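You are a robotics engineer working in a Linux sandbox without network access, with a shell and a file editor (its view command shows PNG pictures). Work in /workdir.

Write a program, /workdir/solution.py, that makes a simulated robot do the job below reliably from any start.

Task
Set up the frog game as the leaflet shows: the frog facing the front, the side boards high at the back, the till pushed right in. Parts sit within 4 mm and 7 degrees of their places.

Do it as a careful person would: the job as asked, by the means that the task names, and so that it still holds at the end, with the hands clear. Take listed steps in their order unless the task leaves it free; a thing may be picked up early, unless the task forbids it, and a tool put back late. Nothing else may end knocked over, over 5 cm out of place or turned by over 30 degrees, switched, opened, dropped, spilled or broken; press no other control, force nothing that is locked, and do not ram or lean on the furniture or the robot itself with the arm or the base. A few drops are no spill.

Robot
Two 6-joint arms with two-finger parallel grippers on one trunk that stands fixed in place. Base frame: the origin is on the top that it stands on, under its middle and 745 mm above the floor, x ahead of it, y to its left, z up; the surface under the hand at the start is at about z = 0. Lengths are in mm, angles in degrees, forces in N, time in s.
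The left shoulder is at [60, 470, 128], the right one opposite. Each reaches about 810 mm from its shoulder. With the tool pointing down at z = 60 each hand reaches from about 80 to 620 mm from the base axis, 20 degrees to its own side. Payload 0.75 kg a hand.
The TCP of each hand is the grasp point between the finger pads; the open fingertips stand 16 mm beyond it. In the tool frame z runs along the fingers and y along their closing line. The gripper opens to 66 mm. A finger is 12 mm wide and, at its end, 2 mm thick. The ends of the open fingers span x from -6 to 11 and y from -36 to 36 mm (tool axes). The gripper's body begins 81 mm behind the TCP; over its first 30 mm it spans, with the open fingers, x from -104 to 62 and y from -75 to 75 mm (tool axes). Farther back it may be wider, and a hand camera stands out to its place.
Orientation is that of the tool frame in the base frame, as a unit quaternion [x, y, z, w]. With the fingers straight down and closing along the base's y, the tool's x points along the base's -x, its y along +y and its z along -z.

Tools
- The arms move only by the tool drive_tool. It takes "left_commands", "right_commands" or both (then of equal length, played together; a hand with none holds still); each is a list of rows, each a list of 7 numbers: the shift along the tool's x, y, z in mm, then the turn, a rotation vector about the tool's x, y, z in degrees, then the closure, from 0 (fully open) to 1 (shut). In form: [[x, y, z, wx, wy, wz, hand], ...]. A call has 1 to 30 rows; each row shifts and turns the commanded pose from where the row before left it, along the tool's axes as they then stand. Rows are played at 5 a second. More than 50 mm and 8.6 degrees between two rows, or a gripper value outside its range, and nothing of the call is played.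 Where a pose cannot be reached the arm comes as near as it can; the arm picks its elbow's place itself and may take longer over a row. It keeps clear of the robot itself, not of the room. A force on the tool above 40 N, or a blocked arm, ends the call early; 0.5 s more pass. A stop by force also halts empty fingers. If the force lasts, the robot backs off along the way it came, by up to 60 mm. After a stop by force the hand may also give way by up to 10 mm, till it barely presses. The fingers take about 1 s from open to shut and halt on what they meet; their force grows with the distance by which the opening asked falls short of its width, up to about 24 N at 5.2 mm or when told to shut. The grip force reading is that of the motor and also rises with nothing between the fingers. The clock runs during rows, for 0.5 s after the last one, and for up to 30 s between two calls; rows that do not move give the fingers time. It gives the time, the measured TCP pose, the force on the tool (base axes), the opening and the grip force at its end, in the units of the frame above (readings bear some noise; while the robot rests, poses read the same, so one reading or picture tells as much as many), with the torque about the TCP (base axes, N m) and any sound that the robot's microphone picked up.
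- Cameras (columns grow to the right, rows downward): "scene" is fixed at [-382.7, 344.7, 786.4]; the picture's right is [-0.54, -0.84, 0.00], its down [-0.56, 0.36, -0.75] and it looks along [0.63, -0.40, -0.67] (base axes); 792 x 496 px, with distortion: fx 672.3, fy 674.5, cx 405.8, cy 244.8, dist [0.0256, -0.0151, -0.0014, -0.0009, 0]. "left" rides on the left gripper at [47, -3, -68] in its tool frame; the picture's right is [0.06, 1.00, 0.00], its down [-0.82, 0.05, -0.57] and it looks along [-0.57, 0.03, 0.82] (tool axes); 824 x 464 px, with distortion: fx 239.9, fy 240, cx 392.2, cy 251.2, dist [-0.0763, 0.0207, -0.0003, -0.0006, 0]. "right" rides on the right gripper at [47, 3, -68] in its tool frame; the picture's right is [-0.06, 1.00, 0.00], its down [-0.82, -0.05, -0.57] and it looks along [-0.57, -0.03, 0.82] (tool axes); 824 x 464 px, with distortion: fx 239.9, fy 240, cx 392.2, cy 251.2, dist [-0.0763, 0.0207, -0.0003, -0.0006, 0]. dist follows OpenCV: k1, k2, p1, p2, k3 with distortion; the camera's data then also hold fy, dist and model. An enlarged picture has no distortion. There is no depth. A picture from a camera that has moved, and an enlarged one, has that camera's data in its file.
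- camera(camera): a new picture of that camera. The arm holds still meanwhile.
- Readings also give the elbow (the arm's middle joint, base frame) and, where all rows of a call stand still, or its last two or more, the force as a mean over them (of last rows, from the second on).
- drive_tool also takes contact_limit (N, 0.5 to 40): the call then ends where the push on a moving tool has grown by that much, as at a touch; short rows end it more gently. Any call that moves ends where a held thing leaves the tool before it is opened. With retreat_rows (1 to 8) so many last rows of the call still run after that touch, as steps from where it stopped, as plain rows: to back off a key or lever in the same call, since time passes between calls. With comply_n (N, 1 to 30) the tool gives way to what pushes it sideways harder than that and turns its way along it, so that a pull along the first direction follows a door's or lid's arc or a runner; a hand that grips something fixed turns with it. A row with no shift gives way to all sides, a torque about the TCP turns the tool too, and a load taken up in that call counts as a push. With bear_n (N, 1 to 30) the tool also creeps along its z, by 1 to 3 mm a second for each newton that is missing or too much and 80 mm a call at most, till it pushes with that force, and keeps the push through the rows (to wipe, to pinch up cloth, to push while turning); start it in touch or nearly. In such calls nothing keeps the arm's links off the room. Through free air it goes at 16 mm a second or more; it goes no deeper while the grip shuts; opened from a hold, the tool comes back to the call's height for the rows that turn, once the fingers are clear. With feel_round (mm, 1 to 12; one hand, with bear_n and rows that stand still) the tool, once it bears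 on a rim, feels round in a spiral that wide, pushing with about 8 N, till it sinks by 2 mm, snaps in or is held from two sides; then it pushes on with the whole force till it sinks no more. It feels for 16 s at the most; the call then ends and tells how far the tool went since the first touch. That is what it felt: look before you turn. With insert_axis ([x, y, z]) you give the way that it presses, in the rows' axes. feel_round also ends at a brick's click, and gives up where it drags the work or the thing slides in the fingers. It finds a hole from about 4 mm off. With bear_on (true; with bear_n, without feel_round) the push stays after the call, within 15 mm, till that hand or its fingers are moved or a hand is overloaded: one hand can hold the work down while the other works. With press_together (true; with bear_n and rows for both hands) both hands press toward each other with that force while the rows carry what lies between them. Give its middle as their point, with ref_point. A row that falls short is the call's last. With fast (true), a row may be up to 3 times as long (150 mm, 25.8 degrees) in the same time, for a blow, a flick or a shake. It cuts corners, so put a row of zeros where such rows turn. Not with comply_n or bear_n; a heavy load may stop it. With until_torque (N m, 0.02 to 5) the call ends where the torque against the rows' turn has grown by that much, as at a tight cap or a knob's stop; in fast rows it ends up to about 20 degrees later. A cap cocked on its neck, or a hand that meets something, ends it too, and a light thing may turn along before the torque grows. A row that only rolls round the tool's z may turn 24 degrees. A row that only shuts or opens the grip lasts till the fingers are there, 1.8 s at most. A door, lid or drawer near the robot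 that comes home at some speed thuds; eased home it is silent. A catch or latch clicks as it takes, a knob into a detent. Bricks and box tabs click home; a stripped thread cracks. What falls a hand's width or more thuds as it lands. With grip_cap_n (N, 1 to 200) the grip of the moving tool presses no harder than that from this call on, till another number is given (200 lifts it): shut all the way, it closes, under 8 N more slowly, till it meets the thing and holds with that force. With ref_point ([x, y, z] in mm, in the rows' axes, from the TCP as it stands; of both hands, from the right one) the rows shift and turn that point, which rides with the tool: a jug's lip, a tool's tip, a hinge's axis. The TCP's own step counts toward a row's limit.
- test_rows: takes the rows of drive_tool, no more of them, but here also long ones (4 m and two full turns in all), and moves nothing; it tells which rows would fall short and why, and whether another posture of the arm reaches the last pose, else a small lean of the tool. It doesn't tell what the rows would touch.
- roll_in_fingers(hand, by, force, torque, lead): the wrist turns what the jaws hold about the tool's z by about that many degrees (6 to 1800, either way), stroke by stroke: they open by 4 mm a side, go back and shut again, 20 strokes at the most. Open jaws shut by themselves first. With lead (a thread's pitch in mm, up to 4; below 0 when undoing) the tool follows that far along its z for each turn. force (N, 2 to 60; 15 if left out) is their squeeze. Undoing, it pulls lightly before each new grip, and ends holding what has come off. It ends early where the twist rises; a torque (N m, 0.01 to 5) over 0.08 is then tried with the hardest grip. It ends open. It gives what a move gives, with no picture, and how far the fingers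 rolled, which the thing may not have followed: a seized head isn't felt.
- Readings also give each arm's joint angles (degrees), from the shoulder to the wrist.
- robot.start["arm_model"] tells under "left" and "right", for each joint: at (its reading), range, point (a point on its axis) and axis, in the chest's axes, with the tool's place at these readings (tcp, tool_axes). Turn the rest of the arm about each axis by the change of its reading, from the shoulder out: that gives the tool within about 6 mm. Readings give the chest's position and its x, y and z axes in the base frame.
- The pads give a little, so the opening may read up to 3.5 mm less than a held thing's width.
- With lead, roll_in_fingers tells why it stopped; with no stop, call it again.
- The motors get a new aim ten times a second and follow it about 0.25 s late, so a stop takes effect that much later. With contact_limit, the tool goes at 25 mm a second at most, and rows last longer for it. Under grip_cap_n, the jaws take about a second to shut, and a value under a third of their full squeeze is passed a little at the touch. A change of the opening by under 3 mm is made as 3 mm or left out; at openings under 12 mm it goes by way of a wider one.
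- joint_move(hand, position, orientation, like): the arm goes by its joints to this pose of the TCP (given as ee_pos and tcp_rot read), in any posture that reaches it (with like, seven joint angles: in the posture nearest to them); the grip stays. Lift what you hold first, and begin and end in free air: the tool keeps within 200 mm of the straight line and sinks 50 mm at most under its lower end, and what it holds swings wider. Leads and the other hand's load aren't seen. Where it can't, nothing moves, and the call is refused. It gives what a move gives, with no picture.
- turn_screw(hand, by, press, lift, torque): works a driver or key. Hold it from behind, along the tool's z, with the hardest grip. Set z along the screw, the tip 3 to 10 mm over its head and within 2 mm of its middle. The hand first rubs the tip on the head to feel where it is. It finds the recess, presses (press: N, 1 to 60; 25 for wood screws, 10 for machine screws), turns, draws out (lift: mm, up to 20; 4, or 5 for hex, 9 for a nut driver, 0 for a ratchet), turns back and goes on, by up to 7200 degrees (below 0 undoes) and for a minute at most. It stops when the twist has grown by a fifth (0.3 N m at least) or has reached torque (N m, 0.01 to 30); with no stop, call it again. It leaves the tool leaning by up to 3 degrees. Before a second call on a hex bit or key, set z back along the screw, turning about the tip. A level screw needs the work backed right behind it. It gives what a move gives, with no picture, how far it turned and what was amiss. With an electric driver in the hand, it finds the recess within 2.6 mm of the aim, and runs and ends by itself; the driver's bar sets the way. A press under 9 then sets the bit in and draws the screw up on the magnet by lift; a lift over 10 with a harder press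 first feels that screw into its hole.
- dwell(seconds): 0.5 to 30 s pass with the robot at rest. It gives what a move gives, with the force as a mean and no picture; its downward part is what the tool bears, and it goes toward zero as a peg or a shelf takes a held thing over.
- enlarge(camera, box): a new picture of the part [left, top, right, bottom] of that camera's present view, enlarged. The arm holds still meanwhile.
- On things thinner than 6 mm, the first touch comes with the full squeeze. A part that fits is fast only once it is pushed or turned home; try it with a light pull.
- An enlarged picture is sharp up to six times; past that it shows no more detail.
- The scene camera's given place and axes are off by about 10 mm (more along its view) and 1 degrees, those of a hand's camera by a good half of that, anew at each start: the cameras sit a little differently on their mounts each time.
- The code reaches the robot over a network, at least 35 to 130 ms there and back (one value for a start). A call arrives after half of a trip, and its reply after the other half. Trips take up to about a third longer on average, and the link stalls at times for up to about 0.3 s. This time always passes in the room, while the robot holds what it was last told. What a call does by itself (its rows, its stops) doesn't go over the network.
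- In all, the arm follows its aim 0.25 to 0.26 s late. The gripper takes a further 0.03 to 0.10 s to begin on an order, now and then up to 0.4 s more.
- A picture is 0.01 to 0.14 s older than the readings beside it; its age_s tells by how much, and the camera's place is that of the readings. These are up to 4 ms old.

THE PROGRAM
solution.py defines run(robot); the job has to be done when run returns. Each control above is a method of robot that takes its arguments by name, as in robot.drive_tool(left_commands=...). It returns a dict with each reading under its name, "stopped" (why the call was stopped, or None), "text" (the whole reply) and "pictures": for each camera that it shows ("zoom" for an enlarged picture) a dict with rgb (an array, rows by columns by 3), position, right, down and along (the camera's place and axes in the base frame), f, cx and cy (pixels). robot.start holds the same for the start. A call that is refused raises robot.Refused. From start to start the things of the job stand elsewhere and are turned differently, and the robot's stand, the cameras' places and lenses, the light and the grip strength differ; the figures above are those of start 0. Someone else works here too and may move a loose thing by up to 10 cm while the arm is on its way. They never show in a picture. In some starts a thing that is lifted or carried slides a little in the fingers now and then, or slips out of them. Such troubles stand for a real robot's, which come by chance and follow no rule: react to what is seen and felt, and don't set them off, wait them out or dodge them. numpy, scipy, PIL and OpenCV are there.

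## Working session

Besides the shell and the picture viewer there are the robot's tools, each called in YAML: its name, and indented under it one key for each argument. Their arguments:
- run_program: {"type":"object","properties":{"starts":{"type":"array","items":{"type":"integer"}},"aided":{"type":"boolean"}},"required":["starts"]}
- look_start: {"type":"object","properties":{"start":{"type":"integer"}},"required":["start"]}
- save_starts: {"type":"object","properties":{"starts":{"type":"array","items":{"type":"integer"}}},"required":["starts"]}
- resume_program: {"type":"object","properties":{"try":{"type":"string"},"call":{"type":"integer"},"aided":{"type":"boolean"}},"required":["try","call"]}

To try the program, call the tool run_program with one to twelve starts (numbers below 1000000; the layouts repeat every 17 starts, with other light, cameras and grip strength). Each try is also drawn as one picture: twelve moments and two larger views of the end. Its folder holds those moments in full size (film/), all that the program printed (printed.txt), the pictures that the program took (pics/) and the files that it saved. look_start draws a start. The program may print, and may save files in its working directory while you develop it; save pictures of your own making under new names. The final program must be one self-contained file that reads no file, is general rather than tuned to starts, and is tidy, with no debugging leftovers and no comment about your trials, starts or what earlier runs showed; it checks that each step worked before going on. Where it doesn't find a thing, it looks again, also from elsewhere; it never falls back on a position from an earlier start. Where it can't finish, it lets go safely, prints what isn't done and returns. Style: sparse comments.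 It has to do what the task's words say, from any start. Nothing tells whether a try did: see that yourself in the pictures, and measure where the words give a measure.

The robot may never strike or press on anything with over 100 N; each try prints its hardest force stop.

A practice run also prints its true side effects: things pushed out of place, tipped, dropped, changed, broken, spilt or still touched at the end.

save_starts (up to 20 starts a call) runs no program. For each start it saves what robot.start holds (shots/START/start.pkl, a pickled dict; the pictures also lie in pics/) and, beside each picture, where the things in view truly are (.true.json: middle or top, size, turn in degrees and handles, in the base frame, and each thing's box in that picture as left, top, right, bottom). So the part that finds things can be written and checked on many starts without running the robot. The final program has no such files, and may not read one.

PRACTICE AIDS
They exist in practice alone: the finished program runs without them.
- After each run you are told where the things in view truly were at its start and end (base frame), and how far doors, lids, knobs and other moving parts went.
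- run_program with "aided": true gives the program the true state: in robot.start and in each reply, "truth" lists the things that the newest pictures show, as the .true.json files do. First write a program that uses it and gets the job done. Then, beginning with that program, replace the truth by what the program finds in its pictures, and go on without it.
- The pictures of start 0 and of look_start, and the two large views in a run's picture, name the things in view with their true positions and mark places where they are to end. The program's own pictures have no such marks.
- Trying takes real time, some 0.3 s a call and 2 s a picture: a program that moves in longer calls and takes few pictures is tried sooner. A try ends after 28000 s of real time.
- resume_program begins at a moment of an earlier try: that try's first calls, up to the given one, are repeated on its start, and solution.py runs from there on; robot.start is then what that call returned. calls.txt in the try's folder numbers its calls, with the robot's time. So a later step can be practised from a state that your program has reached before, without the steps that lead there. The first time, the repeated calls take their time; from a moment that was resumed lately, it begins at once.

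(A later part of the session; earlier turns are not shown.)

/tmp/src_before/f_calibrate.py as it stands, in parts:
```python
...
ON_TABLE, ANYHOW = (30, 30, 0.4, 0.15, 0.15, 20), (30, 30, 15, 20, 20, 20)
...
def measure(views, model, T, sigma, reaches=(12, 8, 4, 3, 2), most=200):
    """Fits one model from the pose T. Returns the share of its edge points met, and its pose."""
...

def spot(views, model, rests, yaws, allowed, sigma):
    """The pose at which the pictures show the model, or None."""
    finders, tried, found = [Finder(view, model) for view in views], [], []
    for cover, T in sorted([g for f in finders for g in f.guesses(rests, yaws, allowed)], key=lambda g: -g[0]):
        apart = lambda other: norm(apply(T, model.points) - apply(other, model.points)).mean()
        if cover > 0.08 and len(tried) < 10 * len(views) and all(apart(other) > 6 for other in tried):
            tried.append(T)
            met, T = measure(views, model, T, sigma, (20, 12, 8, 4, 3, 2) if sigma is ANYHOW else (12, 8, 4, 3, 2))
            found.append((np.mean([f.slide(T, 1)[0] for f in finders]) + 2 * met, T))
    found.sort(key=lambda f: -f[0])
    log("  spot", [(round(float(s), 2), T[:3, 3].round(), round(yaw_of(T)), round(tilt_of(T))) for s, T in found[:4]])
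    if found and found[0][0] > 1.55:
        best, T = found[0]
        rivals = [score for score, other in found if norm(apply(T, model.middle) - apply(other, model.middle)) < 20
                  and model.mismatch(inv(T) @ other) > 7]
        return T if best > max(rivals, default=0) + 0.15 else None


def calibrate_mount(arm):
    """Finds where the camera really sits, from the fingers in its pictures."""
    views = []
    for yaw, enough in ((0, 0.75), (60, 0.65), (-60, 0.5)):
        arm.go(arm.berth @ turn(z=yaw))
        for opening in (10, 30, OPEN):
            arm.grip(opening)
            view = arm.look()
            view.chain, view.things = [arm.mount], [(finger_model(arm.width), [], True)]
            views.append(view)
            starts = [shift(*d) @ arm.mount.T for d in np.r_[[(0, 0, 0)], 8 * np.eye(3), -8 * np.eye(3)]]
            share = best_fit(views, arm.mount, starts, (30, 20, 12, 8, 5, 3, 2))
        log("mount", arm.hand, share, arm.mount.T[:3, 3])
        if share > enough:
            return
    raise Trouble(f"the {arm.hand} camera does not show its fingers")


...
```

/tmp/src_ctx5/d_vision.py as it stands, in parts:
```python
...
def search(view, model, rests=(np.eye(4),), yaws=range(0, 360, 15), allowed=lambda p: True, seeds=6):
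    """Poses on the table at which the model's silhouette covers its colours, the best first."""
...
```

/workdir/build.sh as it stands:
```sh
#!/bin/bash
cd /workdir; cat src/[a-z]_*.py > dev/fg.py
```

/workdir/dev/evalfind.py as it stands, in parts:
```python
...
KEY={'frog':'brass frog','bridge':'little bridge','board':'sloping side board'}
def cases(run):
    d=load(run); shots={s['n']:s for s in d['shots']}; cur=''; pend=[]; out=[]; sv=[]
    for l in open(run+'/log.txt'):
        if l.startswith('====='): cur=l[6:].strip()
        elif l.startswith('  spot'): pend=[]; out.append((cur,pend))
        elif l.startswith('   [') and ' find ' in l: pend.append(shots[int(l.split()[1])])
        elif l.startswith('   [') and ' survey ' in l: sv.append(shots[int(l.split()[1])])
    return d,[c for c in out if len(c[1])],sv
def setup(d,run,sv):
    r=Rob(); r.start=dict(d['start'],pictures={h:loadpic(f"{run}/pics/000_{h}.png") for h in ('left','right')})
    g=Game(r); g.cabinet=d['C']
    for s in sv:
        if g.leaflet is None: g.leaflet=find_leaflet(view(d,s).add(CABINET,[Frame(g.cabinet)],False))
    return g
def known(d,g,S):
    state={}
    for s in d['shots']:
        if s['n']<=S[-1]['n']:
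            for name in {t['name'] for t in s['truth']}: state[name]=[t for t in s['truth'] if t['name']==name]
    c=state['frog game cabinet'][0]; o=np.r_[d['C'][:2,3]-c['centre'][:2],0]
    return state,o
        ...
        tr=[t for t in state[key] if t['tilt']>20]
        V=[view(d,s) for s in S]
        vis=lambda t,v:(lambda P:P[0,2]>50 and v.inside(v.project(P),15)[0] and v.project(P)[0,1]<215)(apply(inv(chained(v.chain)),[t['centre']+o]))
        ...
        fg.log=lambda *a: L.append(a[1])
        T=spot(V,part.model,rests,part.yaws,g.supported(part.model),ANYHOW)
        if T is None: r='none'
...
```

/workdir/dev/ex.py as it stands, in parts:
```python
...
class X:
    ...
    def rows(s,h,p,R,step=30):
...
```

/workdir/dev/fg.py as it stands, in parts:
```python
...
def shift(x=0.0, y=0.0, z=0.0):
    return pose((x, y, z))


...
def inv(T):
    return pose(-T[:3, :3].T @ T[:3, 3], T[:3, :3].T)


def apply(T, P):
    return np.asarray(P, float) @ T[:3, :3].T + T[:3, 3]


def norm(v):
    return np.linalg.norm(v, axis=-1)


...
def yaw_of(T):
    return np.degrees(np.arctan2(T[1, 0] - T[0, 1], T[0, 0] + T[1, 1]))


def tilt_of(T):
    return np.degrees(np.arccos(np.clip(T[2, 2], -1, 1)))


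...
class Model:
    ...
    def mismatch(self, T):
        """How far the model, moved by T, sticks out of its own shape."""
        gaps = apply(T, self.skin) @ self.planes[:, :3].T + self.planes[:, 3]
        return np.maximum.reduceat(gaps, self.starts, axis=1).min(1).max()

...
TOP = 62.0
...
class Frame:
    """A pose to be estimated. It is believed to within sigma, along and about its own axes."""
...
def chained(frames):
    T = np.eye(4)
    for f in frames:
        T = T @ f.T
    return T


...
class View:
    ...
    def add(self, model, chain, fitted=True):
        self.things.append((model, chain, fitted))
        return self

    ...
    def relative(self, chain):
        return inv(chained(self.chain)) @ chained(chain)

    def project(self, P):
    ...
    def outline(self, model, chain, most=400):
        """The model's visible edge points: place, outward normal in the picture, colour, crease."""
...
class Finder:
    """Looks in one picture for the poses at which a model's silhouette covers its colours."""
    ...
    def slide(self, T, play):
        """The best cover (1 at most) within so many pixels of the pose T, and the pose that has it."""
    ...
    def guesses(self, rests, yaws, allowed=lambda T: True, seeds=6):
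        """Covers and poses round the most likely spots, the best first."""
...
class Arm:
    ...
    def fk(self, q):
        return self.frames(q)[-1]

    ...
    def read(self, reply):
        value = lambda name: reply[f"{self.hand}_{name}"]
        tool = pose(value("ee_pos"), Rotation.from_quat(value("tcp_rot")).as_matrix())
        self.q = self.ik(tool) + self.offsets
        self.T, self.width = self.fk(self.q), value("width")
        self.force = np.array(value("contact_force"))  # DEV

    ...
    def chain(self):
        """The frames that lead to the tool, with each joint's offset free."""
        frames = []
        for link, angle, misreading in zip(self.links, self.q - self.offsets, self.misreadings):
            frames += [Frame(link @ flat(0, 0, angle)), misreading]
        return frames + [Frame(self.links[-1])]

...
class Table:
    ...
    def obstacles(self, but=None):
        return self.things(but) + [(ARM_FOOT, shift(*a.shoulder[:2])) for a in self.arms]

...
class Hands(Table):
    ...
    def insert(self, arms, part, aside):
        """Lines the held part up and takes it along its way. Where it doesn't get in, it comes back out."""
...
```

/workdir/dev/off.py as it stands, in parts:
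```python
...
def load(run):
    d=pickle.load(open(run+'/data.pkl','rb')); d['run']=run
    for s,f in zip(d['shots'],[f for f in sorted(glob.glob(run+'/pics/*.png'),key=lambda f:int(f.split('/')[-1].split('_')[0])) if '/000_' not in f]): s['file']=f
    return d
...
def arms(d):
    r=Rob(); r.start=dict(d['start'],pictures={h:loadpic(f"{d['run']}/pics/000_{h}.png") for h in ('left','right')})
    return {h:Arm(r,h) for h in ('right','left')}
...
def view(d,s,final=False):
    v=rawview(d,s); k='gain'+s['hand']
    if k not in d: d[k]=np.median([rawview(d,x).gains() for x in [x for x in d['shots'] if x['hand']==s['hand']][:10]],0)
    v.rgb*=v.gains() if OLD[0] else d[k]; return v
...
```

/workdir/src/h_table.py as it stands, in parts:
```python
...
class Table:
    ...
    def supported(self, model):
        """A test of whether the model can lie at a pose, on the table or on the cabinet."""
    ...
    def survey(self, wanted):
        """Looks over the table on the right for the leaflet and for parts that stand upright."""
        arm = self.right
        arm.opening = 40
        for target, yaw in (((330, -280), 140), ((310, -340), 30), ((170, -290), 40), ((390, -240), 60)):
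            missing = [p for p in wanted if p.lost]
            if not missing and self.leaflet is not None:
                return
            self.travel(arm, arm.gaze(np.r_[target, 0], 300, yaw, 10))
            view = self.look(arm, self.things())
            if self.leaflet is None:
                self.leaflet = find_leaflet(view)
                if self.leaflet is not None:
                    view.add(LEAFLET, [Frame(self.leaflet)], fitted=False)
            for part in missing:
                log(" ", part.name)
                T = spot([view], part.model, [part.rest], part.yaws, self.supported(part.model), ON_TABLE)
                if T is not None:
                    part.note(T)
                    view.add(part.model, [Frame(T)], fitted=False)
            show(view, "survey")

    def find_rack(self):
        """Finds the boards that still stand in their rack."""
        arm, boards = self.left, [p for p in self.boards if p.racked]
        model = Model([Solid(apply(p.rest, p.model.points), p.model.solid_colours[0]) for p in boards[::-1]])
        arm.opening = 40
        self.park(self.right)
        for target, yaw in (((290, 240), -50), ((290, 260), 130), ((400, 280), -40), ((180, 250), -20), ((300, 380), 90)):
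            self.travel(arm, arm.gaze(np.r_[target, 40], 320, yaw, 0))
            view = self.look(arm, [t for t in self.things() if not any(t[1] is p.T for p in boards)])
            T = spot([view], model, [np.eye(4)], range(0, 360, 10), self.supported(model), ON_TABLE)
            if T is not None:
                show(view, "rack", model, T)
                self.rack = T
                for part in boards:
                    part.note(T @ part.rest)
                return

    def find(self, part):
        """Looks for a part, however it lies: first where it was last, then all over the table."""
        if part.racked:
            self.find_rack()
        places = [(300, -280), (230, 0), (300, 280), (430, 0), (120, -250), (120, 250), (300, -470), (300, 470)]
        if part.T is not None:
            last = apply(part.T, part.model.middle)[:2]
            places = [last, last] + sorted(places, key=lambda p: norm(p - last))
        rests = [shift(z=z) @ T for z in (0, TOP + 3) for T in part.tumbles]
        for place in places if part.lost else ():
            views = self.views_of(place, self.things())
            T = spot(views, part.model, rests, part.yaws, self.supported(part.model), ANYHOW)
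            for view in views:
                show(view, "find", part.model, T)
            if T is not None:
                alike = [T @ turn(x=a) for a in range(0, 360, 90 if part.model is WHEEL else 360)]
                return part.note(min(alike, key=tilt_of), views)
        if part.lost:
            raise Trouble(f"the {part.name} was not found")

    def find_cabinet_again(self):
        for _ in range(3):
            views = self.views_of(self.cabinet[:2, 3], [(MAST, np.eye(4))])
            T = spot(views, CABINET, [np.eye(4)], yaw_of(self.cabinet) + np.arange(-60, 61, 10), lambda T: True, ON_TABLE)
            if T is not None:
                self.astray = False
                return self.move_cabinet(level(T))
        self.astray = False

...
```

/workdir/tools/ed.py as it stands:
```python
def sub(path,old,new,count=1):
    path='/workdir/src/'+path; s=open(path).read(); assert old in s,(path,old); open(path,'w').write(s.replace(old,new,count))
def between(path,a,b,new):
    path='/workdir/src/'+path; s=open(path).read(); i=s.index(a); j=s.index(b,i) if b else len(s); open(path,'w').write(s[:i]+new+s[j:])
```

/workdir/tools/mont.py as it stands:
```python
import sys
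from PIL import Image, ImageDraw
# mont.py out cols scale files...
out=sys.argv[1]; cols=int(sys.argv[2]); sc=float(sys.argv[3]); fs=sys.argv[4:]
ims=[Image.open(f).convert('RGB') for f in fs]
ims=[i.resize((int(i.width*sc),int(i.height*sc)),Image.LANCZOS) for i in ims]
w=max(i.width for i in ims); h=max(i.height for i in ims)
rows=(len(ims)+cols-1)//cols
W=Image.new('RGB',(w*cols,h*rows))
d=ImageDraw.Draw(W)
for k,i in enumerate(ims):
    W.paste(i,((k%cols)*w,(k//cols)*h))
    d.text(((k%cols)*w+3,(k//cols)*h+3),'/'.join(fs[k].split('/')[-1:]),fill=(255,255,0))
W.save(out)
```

```bash
cd /workdir; cp -r src dev/bak/src_ctx10a; cat > /tmp/p.py <<'E'
from ed import *
between('f_calibrate.py','def spot(','def calibrate_mount','''def spot(views, model, rests, yaws, allowed, askew=False):
    """The pose at which the pictures show the model, or None. If askew, it may also lean on something."""
    finders, tried, found = [Finder(view, model) for view in views], [], []
    for cover, guess in sorted([g for f in finders for g in f.guesses(rests, yaws, allowed)], key=lambda g: -g[0]):
        apart = lambda other: norm(apply(guess, model.points) - apply(other, model.points)).mean()
        if cover > 0.08 and len(tried) < 10 * len(views) and all(apart(other) > 6 for other in tried):
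            tried.append(guess)
            for sigma, doubt in ((ON_TABLE, 0), (ANYHOW, 0.2))[:1 + askew]:
                met, T = measure(views, model, guess, sigma, (20, 12, 8, 4, 3, 2)[1 - askew:])
                found.append((np.mean([f.slide(T, 1)[0] for f in finders]) + 2 * met - doubt, T))
    found.sort(key=lambda f: -f[0])
    log("  spot", [(round(float(s), 2), T[:3, 3].round(), round(yaw_of(T)), round(tilt_of(T))) for s, T in found[:4]])
    if found and found[0][0] > 1.55 - 0.1 * askew:
        best, T = found[0]
        rivals = [score for score, other in found if norm(apply(T, model.middle) - apply(other, model.middle)) < 20
                  and model.mismatch(inv(T) @ other) > 7]
        return T if best > max(rivals, default=0) + 0.15 else None


''')
sub('h_table.py','self.supported(part.model), ON_TABLE)','self.supported(part.model))')
sub('h_table.py','self.supported(model), ON_TABLE)','self.supported(model))')
sub('h_table.py','self.supported(part.model), ANYHOW)','self.supported(part.model), askew=True)')
sub('h_table.py','lambda T: True, ON_TABLE)','lambda T: True)')
E
PYTHONPATH=tools python /tmp/p.py; ./build.sh; cd dev; cat off.py; sed -i 's/g.supported(part.model),ANYHOW)/g.supported(part.model),True)/; s/        V=\[view(d,s) for s in S\]/        V=[view(d,s) for s in S]\n        for v in V: v.chain[0].sigma=np.repeat(getattr(fg,"VS",(0.7,0.15)),3).astype(float)/' evalfind.py; (python evalfind.py 0 bridge "VS=(2,.4)" > /tmp/e0.txt 2>&1 & python evalfind.py 1 bridge "VS=(2,.4)" > /tmp/e1.txt 2>&1; wait); cat /tmp/e0.txt /tmp/e1.txt
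```

```text
from vz import *
import fg
fg.log=fg.show=lambda *a: None
class Rob: pass
def load(run):
    d=pickle.load(open(run+'/data.pkl','rb')); d['run']=run
    for s,f in zip(d['shots'],[f for f in sorted(glob.glob(run+'/pics/*.png'),key=lambda f:int(f.split('/')[-1].split('_')[0])) if '/000_' not in f]): s['file']=f
    return d
def pic(d,s): return loadpic(s['file'])
def arms(d):
    r=Rob(); r.start=dict(d['start'],pictures={h:loadpic(f"{d['run']}/pics/000_{h}.png") for h in ('left','right')})
    return {h:Arm(r,h) for h in ('right','left')}
OLD=[False]
def rawview(d,s):
    v=View(pic(d,s),[Frame(s['T'],(0.7,0.15)),Frame(s['mount'])]); return v.add(finger_model(s['width']),v.chain[:1],False)
def view(d,s,final=False):
    v=rawview(d,s); k='gain'+s['hand']
    if k not in d: d[k]=np.median([rawview(d,x).gains() for x in [x for x in d['shots'] if x['hand']==s['hand']][:10]],0)
    v.rgb*=v.gains() if OLD[0] else d[k]; return v
RUNS=sorted(glob.glob('/workdir/runs/01[45]_*'))
NAMES={'brass frog':(FROG,0,(0,2.5,0)),'paddle wheel':(WHEEL,90,(0,0,14.5)),'little bridge':(BRIDGE,0,(0,0,0)),'token till':(TILL,0,(0,-28,0)),'arched back board':(BACK,0,(0,0,9)),'sloping side board':(SIDE,0,(0,0,9)),'frog game cabinet':(CABINET,0,(0,0,0))}
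def truths(d):
    c=[t for t in d['truth'] if 'cabinet' in t['name']][0]; o=d['C'][:2,3]-c['centre'][:2]; out=[]
    for t in d['truth']:
        if t['name'] in NAMES:
            m,dy,p=NAMES[t['name']]; out.append((t['name'],m,d['C'] if m is CABINET else flat(*(o+t['centre'][:2]),t['yaw']+dy)@shift(*p)))
    return out
548 184 left bridge seen by 2 none [(1.73, 90), (1.71, 90)]
548 193 left bridge seen by 2 none [(1.64, 98), (1.6, 98)]
548 201 left bridge seen by 2 none [(1.88, 90), (1.86, 90)]
548 219 left bridge seen by 0 none [(1.1, 90), (1.1, 90)]
548 398 left bridge seen by 2 none [(1.71, 74), (1.66, 73)]
548 407 left bridge seen by 2 none [(1.69, 90), (1.68, 90)]
548 415 left bridge seen by 2 none [(1.43, 88), (1.43, 88)]
548 432 left bridge seen by 0 none [(1.19, 90), (1.16, 27)]
548 609 right bridge seen by 2 ok [(1.93, 90), (1.92, 90)]
548 673 right bridge seen by up none []
552 174 left bridge seen by 2 ok [(1.86, 90), (1.68, 92)]
552 182 left bridge seen by 2 BAD(2,80/90) [(1.67, 80), (1.65, 90)]
552 190 left bridge seen by 2 BAD(6,74/90) [(1.55, 74), (1.16, 90)]
552 199 left bridge seen by 0 none []
552 402 left bridge seen by 2 ok [(1.69, 90), (1.39, 88)]
552 411 left bridge seen by 2 ok [(1.58, 90), (1.57, 90)]
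552 419 left bridge seen by 2 ok [(1.58, 92), (1.43, 90)]
552 435 left bridge seen by 0 none [(1.33, 135), (1.24, 171)]
552 487 right bridge seen by 1 none [(1.15, 90), (1.09, 90)]
552 496 right bridge seen by 2 none [(1.21, 0), (1.21, 93)]
552 506 right bridge seen by 1 none [(1.14, 0), (1.12, 135)]
552 548 right bridge seen by 0 none [(0.67, 135), (0.58, 120)]
557 254 left bridge seen by 2 ok [(1.73, 90), (1.7, 90)]
557 263 left bridge seen by 2 ok [(1.68, 90), (1.46, 89)]
557 272 left bridge seen by 2 ok [(1.59, 87), (1.59, 87)]
557 280 left bridge seen by 0 none [(1.14, 135), (1.14, 0)]
557 703 right bridge seen by 2 ok [(1.76, 90), (1.53, 89)]
557 712 right bridge seen by 2 ok [(1.63, 90), (1.37, 90)]
557 720 right bridge seen by 1 BAD(1074,135/90) [(1.53, 135), (1.5, 135)]
557 754 right bridge seen by 0 none []
557 872 right bridge seen by 1 none [(0.98, 135), (0.95, 135)]
561 190 left bridge seen by 2 ok [(1.83, 90), (1.5, 171)]
561 210 left bridge seen by 0 none [(1.1, 0), (1.07, 135)]
561 246 left bridge seen by 1 none [(1.36, 0), (1.26, 0)]
561 267 left bridge seen by 1 none [(1.43, 90), (1.29, 96)]
561 614 right bridge seen by 2 ok [(1.87, 90), (1.77, 85)]
561 622 right bridge seen by 2 BAD(5,101/90) [(1.54, 101), (1.45, 99)]
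561 648 right bridge seen by 2 ok [(1.81, 90), (1.76, 90)]
550 210 left bridge seen by 1 none [(1.24, 90), (1.23, 110)]
550 218 left bridge seen by 1 none [(1.04, 90), (1.03, 171)]
550 226 left bridge seen by 0 none [(1.15, 171), (1.08, 0)]
550 235 left bridge seen by 2 none [(1.82, 90), (1.82, 90)]
550 423 right bridge seen by 2 none [(1.65, 90), (1.63, 90)]
550 431 right bridge seen by 2 none [(1.53, 84), (1.53, 90)]
550 439 right bridge seen by 2 ok [(1.85, 90), (1.67, 85)]
550 519 right bridge seen by 0 none [(1.32, 0), (1.21, 0)]
555 222 left bridge seen by 2 ok [(1.78, 90), (1.78, 90)]
560 278 left bridge seen by 2 ok [(2.11, 141), (2.1, 142)]
560 302 left bridge seen by up ok [(2.2, 0), (2.19, 0)]
560 365 right bridge seen by up ok [(2.34, 0), (2.34, 0)]
560 396 right bridge seen by 2 ok [(1.92, 90), (1.91, 90)]
560 423 right bridge seen by 2 ok [(1.72, 90), (1.71, 90)]
560 442 right bridge seen by 2 none [(1.93, 90), (1.91, 90)]
563 214 left bridge seen by 1 BAD(11,71/90) [(1.64, 71), (1.64, 75)]
563 223 left bridge seen by 1 ok [(1.56, 90), (1.56, 90)]
563 231 left bridge seen by 1 ok [(1.45, 90), (1.44, 90)]
563 256 left bridge seen by 0 none []
563 696 right bridge seen by 2 BAD(12,82/90) [(1.65, 82), (1.65, 82)]
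563 704 right bridge seen by 2 BAD(9,81/90) [(1.79, 81), (1.77, 90)]
563 713 right bridge seen by 2 BAD(8,75/90) [(1.94, 75), (1.76, 90)]
563 745 right bridge seen by 2 none [(1.73, 76), (1.72, 75)]
563 784 right bridge seen by 2 ok [(1.69, 86), (1.63, 90)]
```

```bash
cd /workdir/dev; cat vz.py; cat > seefind.py <<'E'
"""python seefind.py start n [n...]: draws the best fits of a search of run 032"""
from evalfind import *
run=glob.glob(f'/workdir/runs/032_start{sys.argv[1]}')[0]
d,C,sv=cases(run); g=setup(d,run,sv); rows=[]
for name,S in C:
    if str(S[0]['n']) not in sys.argv[2:]: continue
    part=[p for p in g.parts if p.name==name][0]; state,o=known(d,g,S)
    V=[view(d,s) for s in S]
    for v in V: v.chain[0].sigma=np.repeat((2,.4),3).astype(float)
    for p in g.parts: p.lost=True
    for v in V:
        for m,T in g.obstacles(): v.add(m,[Frame(T)],False)
    rests=[shift(z=z)@T for z in (0,TOP+3) for T in part.tumbles]; L=[]
    F=[]; m0=fg.measure
    def meas(*a,**k):
        r=m0(*a,**k); F.append((r[0],r[1],[v.chain[0].T for v in a[0]],a[3] is ANYHOW)); return r
    fg.measure=meas
    T=spot(V,part.model,rests,part.yaws,g.supported(part.model),True); fg.measure=m0
    tr=[t for t in state[KEY[name.split()[-1]]] if t['tilt']>20][0]; c=tr['centre']+o
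    print(tr['centre']+o,tr['yaw'],tr['tilt'])
    F.sort(key=lambda f:-f[0]); keep=[]
    for f in F:
        if all(part.model.mismatch(inv(k[1])@f[1])>7 for k in keep): keep.append(f)
    ims=[]
    for met,T,ch,free in [(0,None,F[0][2],0)]+keep[:3]:
        if T is not None: print(round(met,2),apply(T,part.model.middle).round(),round(tilt_of(T)),free)
        col=[]
        for v,t in zip(V,ch):
            v.chain[0].T=t; uv=v.project(apply(inv(chained(v.chain)),[c]))[0]
            im=cv2.resize(np.clip(v.rgb,0,255).astype(np.uint8),None,fx=4,fy=4,interpolation=cv2.INTER_CUBIC)
            if T is not None:
                P=v.outline(part.model,[Frame(T)],500)[0]
                for p in v.project(apply(v.relative([Frame(T)]),P)): cv2.circle(im,tuple(((p+.5)*4).astype(int)),1,(255,0,0),-1)
            col.append(cv2.getRectSubPix(im,(340,300),tuple(uv*4)))
        ims.append(np.vstack(col))
    while len(ims)<4: ims.append(0*ims[0])
    rows.append(np.hstack(ims))
cv2.imwrite('/tmp/see.png',np.vstack(rows)[...,::-1])
E
python seefind.py 548 184 201
```

```text
import sys,json,pickle,glob; sys.path.insert(0,'/workdir/dev')
from fg import *
import fg
np.set_printoptions(suppress=True,precision=2,linewidth=220)
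def loadpic(path):
    p=json.load(open(path[:-4]+'.json')); p['rgb']=cv2.imread(path)[...,::-1].copy(); return p
def draw(v,scale=2,crop=None,allm=True,gain=1.0,most=1500):
    im=np.clip(v.rgb*gain,0,255).astype(np.uint8)
    x0=y0=0
    if crop is not None:
        x0,y0,x1,y1=[int(a) for a in crop]; x0=max(x0,0); y0=max(y0,0); im=im[y0:y1,x0:x1]
    im=cv2.resize(im,None,fx=scale,fy=scale,interpolation=cv2.INTER_CUBIC)
    for model,chain,fitted in v.things:
        if not (fitted or allm) or len(model.edges)==0: continue
        P,n,c,cr=v.outline(model,chain,most)
        if not len(P): continue
        uv=(v.project(apply(v.relative(chain),P))-[x0,y0]+0.5)*scale-0.5
        for u,k in zip(uv,cr):
            cv2.circle(im,(int(round(u[0]*16)),int(round(u[1]*16))),10,(0,255,255) if k else ((255,0,255) if fitted else (80,160,255)),-1,cv2.LINE_AA,4)
    return im
def around(v,model,chain,m=12):
    uv=v.project(apply(v.relative(chain),model.points)); return np.r_[np.maximum(uv.min(0)-m,0),np.minimum(uv.max(0)+m,v.size)]
def tile(ims,cols,out='/tmp/a.png',labels=None):
    w=max(i.shape[1] for i in ims); h=max(i.shape[0] for i in ims)
    W=np.zeros((h*((len(ims)+cols-1)//cols),w*cols,3),np.uint8)
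    for k,i in enumerate(ims):
        W[(k//cols)*h:(k//cols)*h+i.shape[0],(k%cols)*w:(k%cols)*w+i.shape[1]]=i
        if labels: cv2.putText(W,str(labels[k]),((k%cols)*w+4,(k//cols)*h+14),0,0.45,(255,255,0),1)
    cv2.imwrite(out,W[...,::-1])
def fitcrop(v,model,chain,size=520,**kw):
    b=around(v,model,chain); s=size/max(b[2]-b[0],b[3]-b[1],1)
    return draw(v,s,b,**kw)
[ 211.18 -230.25    9.  ] -129.0 90
0.68 [ 345. -380.   19.] 0 False
0.67 [ 212. -225.   14.] 85 True
0.62 [ 213. -224.    9.] 90 False
[ 211.18 -230.25    9.  ] -129.0 90
0.75 [ 211. -225.   14.] 91 True
0.71 [ 345. -380.   19.] 0 False
0.68 [ 211. -224.    9.] 90 False
```

View /tmp/see.png

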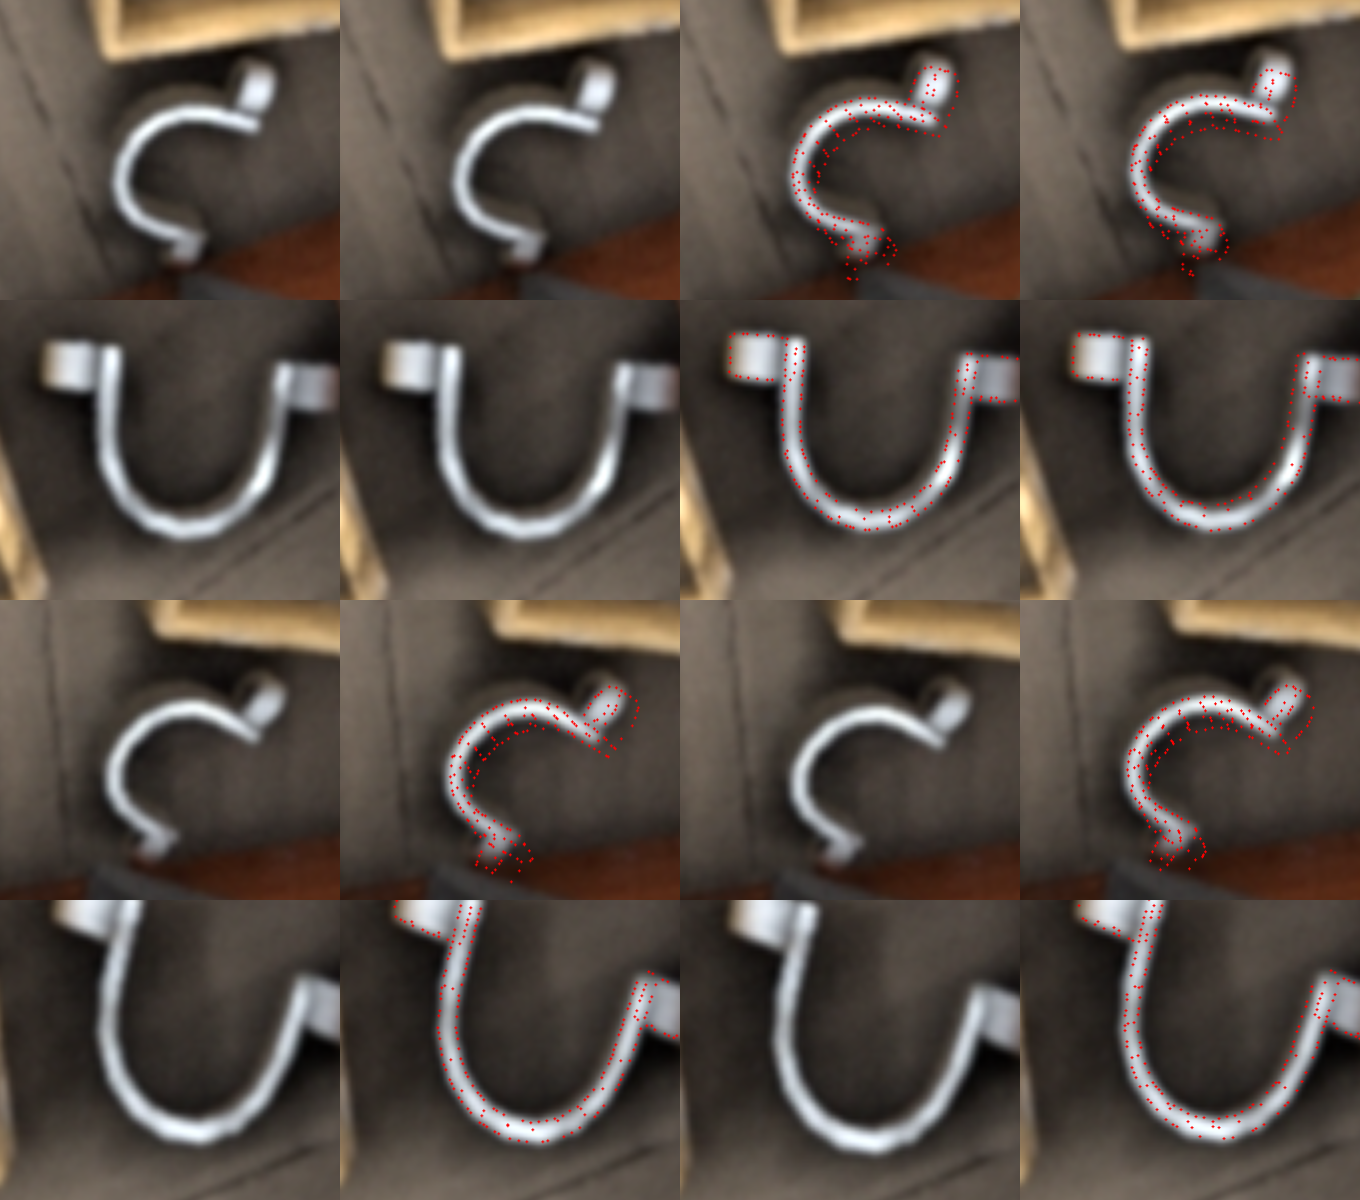

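```bash
cd /workdir; cat > /tmp/p.py <<'E'
from ed import *
sub('f_calibrate.py','(ANYHOW, 0.2))','(ANYHOW, 0.3))')
sub('f_calibrate.py','+ 2 * met - doubt, T))','+ 2 * met - doubt, T, sigma))')
sub('f_calibrate.py','for s, T in found[:4]]','for s, T, _ in found[:4]]')
between('f_calibrate.py','        best, T = found[0]','        return T if best','''        best, T, kind = found[0]
        rivals = [score for score, other, sigma in found if sigma is kind and model.mismatch(inv(T) @ other) > 7
                  and norm(apply(T, model.middle) - apply(other, model.middle)) < 20]
''')
E
PYTHONPATH=tools python /tmp/p.py; ./build.sh; cd dev; cat > /tmp/f.py <<'E'
import sys; sys.path.insert(0,'/workdir/dev')
from off import *
import re
for run in sorted(glob.glob('/workdir/runs/032_*')):
    d=load(run); A=arms(d)
    for l in open(run+'/log.txt'):
        if l.startswith('STOP') and 'force on' in l:
            n=int(l.split()[1]); k=[i for i,m in enumerate(d['moves']) if m[1]==n]
            m=d['moves'][k[0]]; p=[x for x in d['moves'][:k[0]] if x[0]==m[0]][-1]; a=A[m[0]]
            print(run[-3:],n,m[0],re.search(r'row \d+.*?N',l).group(0)[:7],'q',m[3].round(),'tcp',a.fk(m[3])[:3,3].round(),'z',a.fk(m[3])[:3,2].round(2),'| before',a.fk(p[3])[:3,3].round(),'F',p[6].round(), re.search(r'\(the read[^)]*\)',l).group(0) if '(the read' in l else '')
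E
python /tmp/f.py; grep -h "^STOP.*force on" ../runs/032_start557/log.txt | head -2
```

```text
550 363 left row 22  q [ 20.  34.  67. -41. 102.  99.] tcp [519. 439. 146.] z [-0.11  0.73 -0.68] | before [231. 341. 241.] F [-2.  3. -5.] (the readings are from after the stop)
550 372 left row 20  q [ 18.  33.  66. -34. 101. -54.] tcp [518. 435. 148.] z [-0.13  0.62 -0.77] | before [231. 340. 241.] F [ 4. -4.  3.] (the readings are from after the stop)
550 381 left row 21  q [ 15.  32.  74. -36.  93. 103.] tcp [519. 468. 117.] z [-0.11  0.63 -0.76] | before [230. 341. 240.] F [ 5. -3.  3.] (the readings are from after the stop)
550 387 left row 7 ( q [ 15.  32.  68. -34. 102.  96.] tcp [512. 464. 147.] z [-0.19  0.62 -0.76] | before [519. 468. 117.] F [ 5. -2. -0.] (the readings are from after the stop)
550 392 left row 23  q [ 22.  37.  68. -48. 104. 101.] tcp [520. 441. 146.] z [-0.1   0.82 -0.57] | before [229. 341. 240.] F [ 3. -4.  4.] (the readings are from after the stop)
550 454 right row 10  q [ 61.  -0. 145. -46.  58. -40.] tcp [ 261. -360.   28.] z [ 0.45 -0.45 -0.77] | before [ 257. -363.   52.] F [-1.  1.  4.] (the readings are from after the stop)
557 672 left row 7 ( q [   1.   40.   49.    8.   96. -134.] tcp [581. 433. 127.] z [-0.09 -0.14 -0.99] | before [231. 339. 240.] F [ 3. -2.  3.] (the readings are from after the stop)
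557 810 right row 10  q [ 75.  -5. 151. -49.  54. -39.] tcp [ 225. -333.   26.] z [ 0.56 -0.28 -0.78] | before [ 222. -337.   53.] F [-0.  3.  4.] (the readings are from after the stop)
557 827 right row 9 ( q [ 75.  -4. 150. -49.  56. -40.] tcp [ 225. -332.   28.] z [ 0.56 -0.3  -0.77] | before [ 223. -336.   51.] F [-0.  1.  2.] (the readings are from after the stop)
557 844 right row 7 ( q [ 76.  -4. 150. -47.  58. -39.] tcp [ 223. -334.   31.] z [ 0.56 -0.33 -0.76] | before [ 223. -335.   52.] F [-1.  1.  3.] (the readings are from after the stop)
563 935 left row 12  q [  90.   24.  155. -159.   95.   83.] tcp [128. 103.  97.] z [ 0.35 -0.93  0.1 ] | before [129. 103. 104.] F [-6. 17.  8.] (the readings are from after the stop)
563 977 left row 11  q [  92.   25.  154. -155.   96.   83.] tcp [128. 102.  96.] z [ 0.38 -0.92  0.11] | before [128. 101. 104.] F [-1. 11.  7.] (the readings are from after the stop)
563 1059 left row 12  q [  88.   26.  155. -164.   98.   82.] tcp [127. 100.  96.] z [ 0.3  -0.95  0.12] | before [128. 101. 105.] F [-7. 17. 10.] (the readings are from after the stop)
563 1102 left row 15  q [  91.   29.  153. -158.  102.   84.] tcp [127.  99.  98.] z [ 0.35 -0.92  0.18] | before [128.  98. 104.] F [-2.  8.  6.] (the readings are from after the stop)
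563 1115 left row 1 ( q [ -4.  -2. 137.  -3.  52.  54.] tcp [294. 495.  18.] z [-0.12  0.04 -0.99] | before [297. 493.  17.] F [-10.   0.  25.] (the readings are from after the stop)
STOP 672 left the left arm was stopped: stopped in row 7 (left hand): the force on the tool passed its limit at 40 N (the readings are from after the stop); the commanded pose is now the measured one | t: 1408.8 left joints allow a turn about the tool's z of: [40.0, -300.0] stops so far: 1, the hardest at 40 N stopped in row 7 (left hand): the force on the tool passed its limit at 40 N (the readings are from after the stop); the commanded pose is now the measured one
STOP 810 right the right arm was stopped: stopped in row 10 (right hand): the force on the tool passed its limit at 44 N (the readings are from after the stop); the commanded pose is now the measured one | t: 1708.5 right joints allow a turn about the tool's z of: [210.0, -50.0] stops so far: 2, the hardest at 44 N stopped in row 10 (right hand): the force on the tool passed its limit at 44 N (the readings are from after the stop); the commanded pose is now the measured one
```

```bash
cd /workdir/runs; grep -h "^plan" 032_*/log.txt | awk '{print $0}' | grep -v "^plan frog [0-9]\.\|^plan left side board [0-9][0-9]\." | cut -c1-100 | awk '{c=0; for(i=1;i<=NF;i++) if ($i ~ /^[0-9]+\.[0-9]+$/) {c=$i; break}; if (c>45) print}' | sort | uniq | head -70; echo; grep -h "^plan" 030_*/log.txt 026_*/log.txt | awk '{c=0; for(i=1;i<=NF;i++) if ($i ~ /^[0-9]+\.[0-9]+$/) {c=$i; break}; if (c>70) print}' | cut -c1-90 | sort | uniq | awk 'NR%3==0' | head -40
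```

```text
plan frog 1533.23 right [-13.27   0.    14.22] [  76.07    0.   -163.14] 56
plan frog 1558.23 right [-13.27   0.    14.22] [  76.07    0.   -163.14] 56
plan frog 1583.23 right [-13.27   0.    14.22] [  76.07    0.   -163.14] 56
plan frog 1608.23 right [-13.27   0.    14.22] [  76.07    0.   -163.14] 56
plan frog 1633.23 right [-13.27   0.    14.22] [  76.07    0.   -163.14] 56
plan frog 207.18 right [-15.1    0.     6.62] [ 115.7     0.   -137.89] 56
plan frog 216.79 right [-14.8   0.    4. ] [ 127.28    0.   -127.28] 56
plan frog 229.12 right [14.05  0.    1.48] [  0. 100.   0.] 56
plan frog 277.5 right [-9.41  0.   -4.81] [163.14   0.   -76.07] 56
plan left bridge 200.93 right [-0.  11.  26.2] [ 54.34 -54.34  77.6 ] 45
plan left bridge 205.61 right [-0.   12.08 24.18] [ 61.86 -61.86  73.72] 45
plan left bridge 206.95 left [-32.17   0.    16.87] [ 103.24    0.   -147.45] 18
plan left bridge 208.18 left [32.16  0.   14.92] [ 0. 80.  0.] 18
plan left bridge 216.72 left [31.8 -0.  19. ] [-127.28   -0.   -127.28] 18
plan left bridge 217.39 left [31.8  0.  13. ] [ 0. 90.  0.] 18
plan left bridge 220.51 right [-31.8   0.   19. ] [ -0. -90.  -0.] 18
plan left bridge 227.86 left [-10.2   0.   13. ] [ 0. 90.  0.] 18
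plan left bridge 231.58 left [32.17  0.   16.87] [ 0. 70.  0.] 18
plan left bridge 238.68 right [-0.    7.88 29.53] [ 39.04 -39.04  83.72] 45
plan left bridge 247.87 right [-0.    7.88 29.53] [ 39.04 -39.04  83.72] 45
plan left bridge 391.9 right [-0.    7.88 29.53] [ 39.04 -39.04  83.72] 45
plan left bridge 46.56 left [-2.56  0.   34.21] [  15.69    0.   -179.32] 18
plan left side board 115.68 right [67.69  0.   63.17] [ 0. 15.  0.] 6
plan left side board 115.89 right [67.69  0.   63.17] [ 0. 15.  0.] 6
plan left side board 115.9 right [67.69  0.   63.17] [ 0. 15.  0.] 6
plan left side board 141.3 left [-24.98  12.    27.67] [   6.93  123.98 -123.98] 56
plan left side board 141.54 left [-19.02  12.    28.33] [89.9  -5.03  5.03] 56
plan left side board 141.58 left [-19.02  12.    28.33] [89.9  -5.03  5.03] 56
plan left side board 141.58 left [-24.98  12.    27.67] [   6.93  123.98 -123.98] 56
plan left side board 141.81 left [-19.02  12.    28.33] [89.9  -5.03  5.03] 56
plan left side board 141.88 left [-24.98  12.    27.67] [   6.93  123.98 -123.98] 56
plan left side board 147.02 left [-24.98  12.    27.67] [   6.93  123.98 -123.98] 56
plan left side board 162.92 left [-52.98  12.    24.67] [   6.93  123.98 -123.98] 50
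plan right bridge 114.13 right [-0.   -7.88 29.53] [-39.04 -39.04 -83.72] 45
plan right bridge 117.15 right [-0.    7.88 29.53] [ 39.04 -39.04  83.72] 45
plan right bridge 132.11 right [-0.   -7.88 29.53] [-39.04 -39.04 -83.72] 45
plan right bridge 144.77 right [  0.   -10.53  26.88] [-31.3   31.3   85.99] 45
plan right bridge 156.47 right [-0.   -7.88 29.53] [-39.04 -39.04 -83.72] 45
plan right bridge 165.85 right [-0.    7.88 29.53] [ 39.04 -39.04  83.72] 45
plan right bridge 175.35 right [ 0.   11.73 24.93] [ 39.04  39.04 -83.72] 45
plan right bridge 193.02 right [-0.  11.  26.2] [ 54.34 -54.34  77.6 ] 45
plan right bridge 194.09 right [  0.   -13.05  20.56] [-54.34  54.34  77.6 ] 45
plan right bridge 197.3 right [  0.   -13.05  20.56] [-54.34  54.34  77.6 ] 45
plan right bridge 202.09 right [-0.   12.08 24.18] [ 61.86 -61.86  73.72] 45
plan right bridge 202.91 right [ -0.  -11.   26.2] [-54.34 -54.34 -77.6 ] 45
plan right bridge 224.04 right [ 0.  12.8 16. ] [ 69.28  69.28 -69.28] 45
plan right bridge 240.68 right [ 0.  11.  11.8] [ 83.74  83.74 -58.63] 45
plan right bridge 61.95 right [-0.    7.88 29.53] [ 39.04 -39.04  83.72] 45
plan right bridge 70.82 right [-0.    7.88 29.53] [ 39.04 -39.04  83.72] 45
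plan right bridge 79.87 right [-0.   -7.88 29.53] [-39.04 -39.04 -83.72] 45

plan right side board 128.46 left [67.69  0.   63.17] [ 0. 15.  0.] 6
plan right side board 128.59 left [67.69  0.   63.17] [ 0. 15.  0.] 6
plan right side board 128.72 left [67.69  0.   63.17] [ 0. 15.  0.] 6
plan right side board 128.8 left [67.69  0.   63.17] [ 0. 15.  0.] 6
plan right side board 128.98 left [67.69  0.   63.17] [ 0. 15.  0.] 6
plan till 110.11 right [-23.  -4.  34.] [  -0.   -0. -180.] 8
plan till 110.16 right [-23.  -4.  34.] [  -0.   -0. -180.] 8
plan till 110.44 right [-23.  -4.  34.] [  -0.   -0. -180.] 8
plan till 111.18 right [23. -4. 34.] [0. 0. 0.] 8
```

```bash
cd /workdir/runs/032_start550; ls v | sed -n '60,200p' | grep find | tr '\n' ' '; grep -n "spot" log.txt | sed -n '18,30p' | cut -c1-170; ls
```

```text
423_find.jpg 427_find.jpg 431_find.jpg 435_find.jpg 439_find.jpg 443_find.jpg 476_find.jpg 480_find.jpg 485_find.jpg 489_find.jpg 493_find.jpg 497_find.jpg 502_find.jpg 506_find.jpg 511_find.jpg 515_find.jpg 519_find.jpg 523_find.jpg 528_find.jpg 532_find.jpg 539_find.jpg 543_find.jpg 547_find.jpg 551_find.jpg 555_find.jpg 559_find.jpg 570_find.jpg 574_find.jpg 578_find.jpg 582_find.jpg 587_find.jpg 591_find.jpg 595_find.jpg 599_find.jpg 604_find.jpg 608_find.jpg 612_find.jpg 616_find.jpg 620_find.jpg 624_find.jpg 630_find.jpg 634_find.jpg 639_find.jpg 643_find.jpg 647_find.jpg 651_find.jpg 661_find.jpg 665_find.jpg 670_find.jpg 674_find.jpg 678_find.jpg 682_find.jpg 720_find.jpg 724_find.jpg 154:  spot [(1.35, array([ 89., 383.,  34.]), -17, 153), (1.3, array([ 92., 382.,  36.]), 0, 150), (1.28, array([160., 437.,  24.]), 24, 137), (1.24, array([142., 417.,  
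159:  spot [(1.45, array([139., 527.,  31.]), 149, 140), (1.32, array([160., 499.,  36.]), 74, 140), (1.31, array([154., 496.,  27.]), 84, 138), (1.3, array([140., 526., 
169:  spot [(1.19, array([ 114., -540.,   46.]), 136, 151), (1.14, array([130., 478.,  10.]), 115, 93), (1.12, array([164., 487.,   6.]), 80, 78), (1.09, array([132., 483
174:  spot [(1.19, array([ 126., -526.,   38.]), 44, 166), (1.15, array([ 119., -536.,   38.]), 68, 148), (1.03, array([ 139., -402.,   42.]), 139, 118), (1.02, array([ 1
179:  spot [(1.1, array([ 161., -427.,   44.]), 137, 126), (1.06, array([  39., -398.,    4.]), 1, 10), (1.02, array([ 162., -463.,   38.]), 153, 174), (1.01, array([  71
184:  spot [(1.27, array([ 162., -491.,   34.]), 100, 132), (1.24, array([ 162., -479.,   31.]), 80, 132), (1.24, array([ 163., -474.,   34.]), 79, 132), (1.2, array([ 16
189:  spot [(1.26, array([  90., -372.,   25.]), 23, 143), (1.24, array([  70., -374.,   44.]), 176, 133), (1.23, array([  58., -375.,   44.]), -176, 143), (1.2, array([ 
194:  spot [(1.11, array([  32., -432.,   40.]), 64, 169), (1.06, array([  19., -449.,    3.]), 56, 7), (1.05, array([  19., -442.,    2.]), 51, 10), (1.01, array([  25.,
199:  spot [(1.57, array([543., 511.,  35.]), 81, 135), (1.55, array([555., 541.,   2.]), 81, 3), (1.4, array([545., 538.,   1.]), 94, 11), (1.35, array([536., 503.,  38.
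255:  spot [(1.27, array([ 157., -438.,   36.]), 105, 133), (1.26, array([ 139., -401.,   39.]), -114, 173), (1.25, array([ 156., -436.,   38.]), 114, 139), (1.2, array([
260:  spot [(1.24, array([ 157., -439.,   29.]), 105, 132), (1.19, array([ 149., -444.,   31.]), 43, 135), (1.18, array([ 161., -448.,   31.]), 105, 144), (1.18, array([ 
265:  spot [(1.84, array([ 277., -385.,    9.]), 43, 85), (1.25, array([ 121., -398.,   28.]), 141, 128), (1.06, array([ 152., -487.,   39.]), 55, 135), (1.05, array([ 16
294:  spot [(1.33, array([  60., -381.,   20.]), 9, 118), (1.23, array([ 122., -385.,   33.]), 97, 140), (1.15, array([  88., -377.,   32.]), 170, 146), (1.14, array([ 14
calls.txt
data.pkl
film
film.png
log.txt
pics
printed.txt
solution.py
v
```

```bash
cd /workdir/runs/032_start550; ls v | grep find | tr '\n' ' ' | cut -c1-600; python /workdir/tools/mont.py /tmp/a.png 2 0.9 v/354_find.jpg v/358_find.jpg /workdir/start0/pics/000_scene.png film/$(ls film | head -1)
```

```text
121_find.jpg 125_find.jpg 129_find.jpg 133_find.jpg 210_find.jpg 214_find.jpg 218_find.jpg 222_find.jpg 226_find.jpg 230_find.jpg 235_find.jpg 239_find.jpg 244_find.jpg 248_find.jpg 252_find.jpg 256_find.jpg 260_find.jpg 264_find.jpg 271_find.jpg 275_find.jpg 279_find.jpg 283_find.jpg 287_find.jpg 291_find.jpg 302_find.jpg 306_find.jpg 310_find.jpg 314_find.jpg 319_find.jpg 323_find.jpg 328_find.jpg 332_find.jpg 337_find.jpg 341_find.jpg 346_find.jpg 350_find.jpg 354_find.jpg 358_find.jpg 423_find.jpg 427_find.jpg 431_find.jpg 435_find.jpg 439_find.jpg 443_find.jpg 476_find.jpg 480_find.jpg 48
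```

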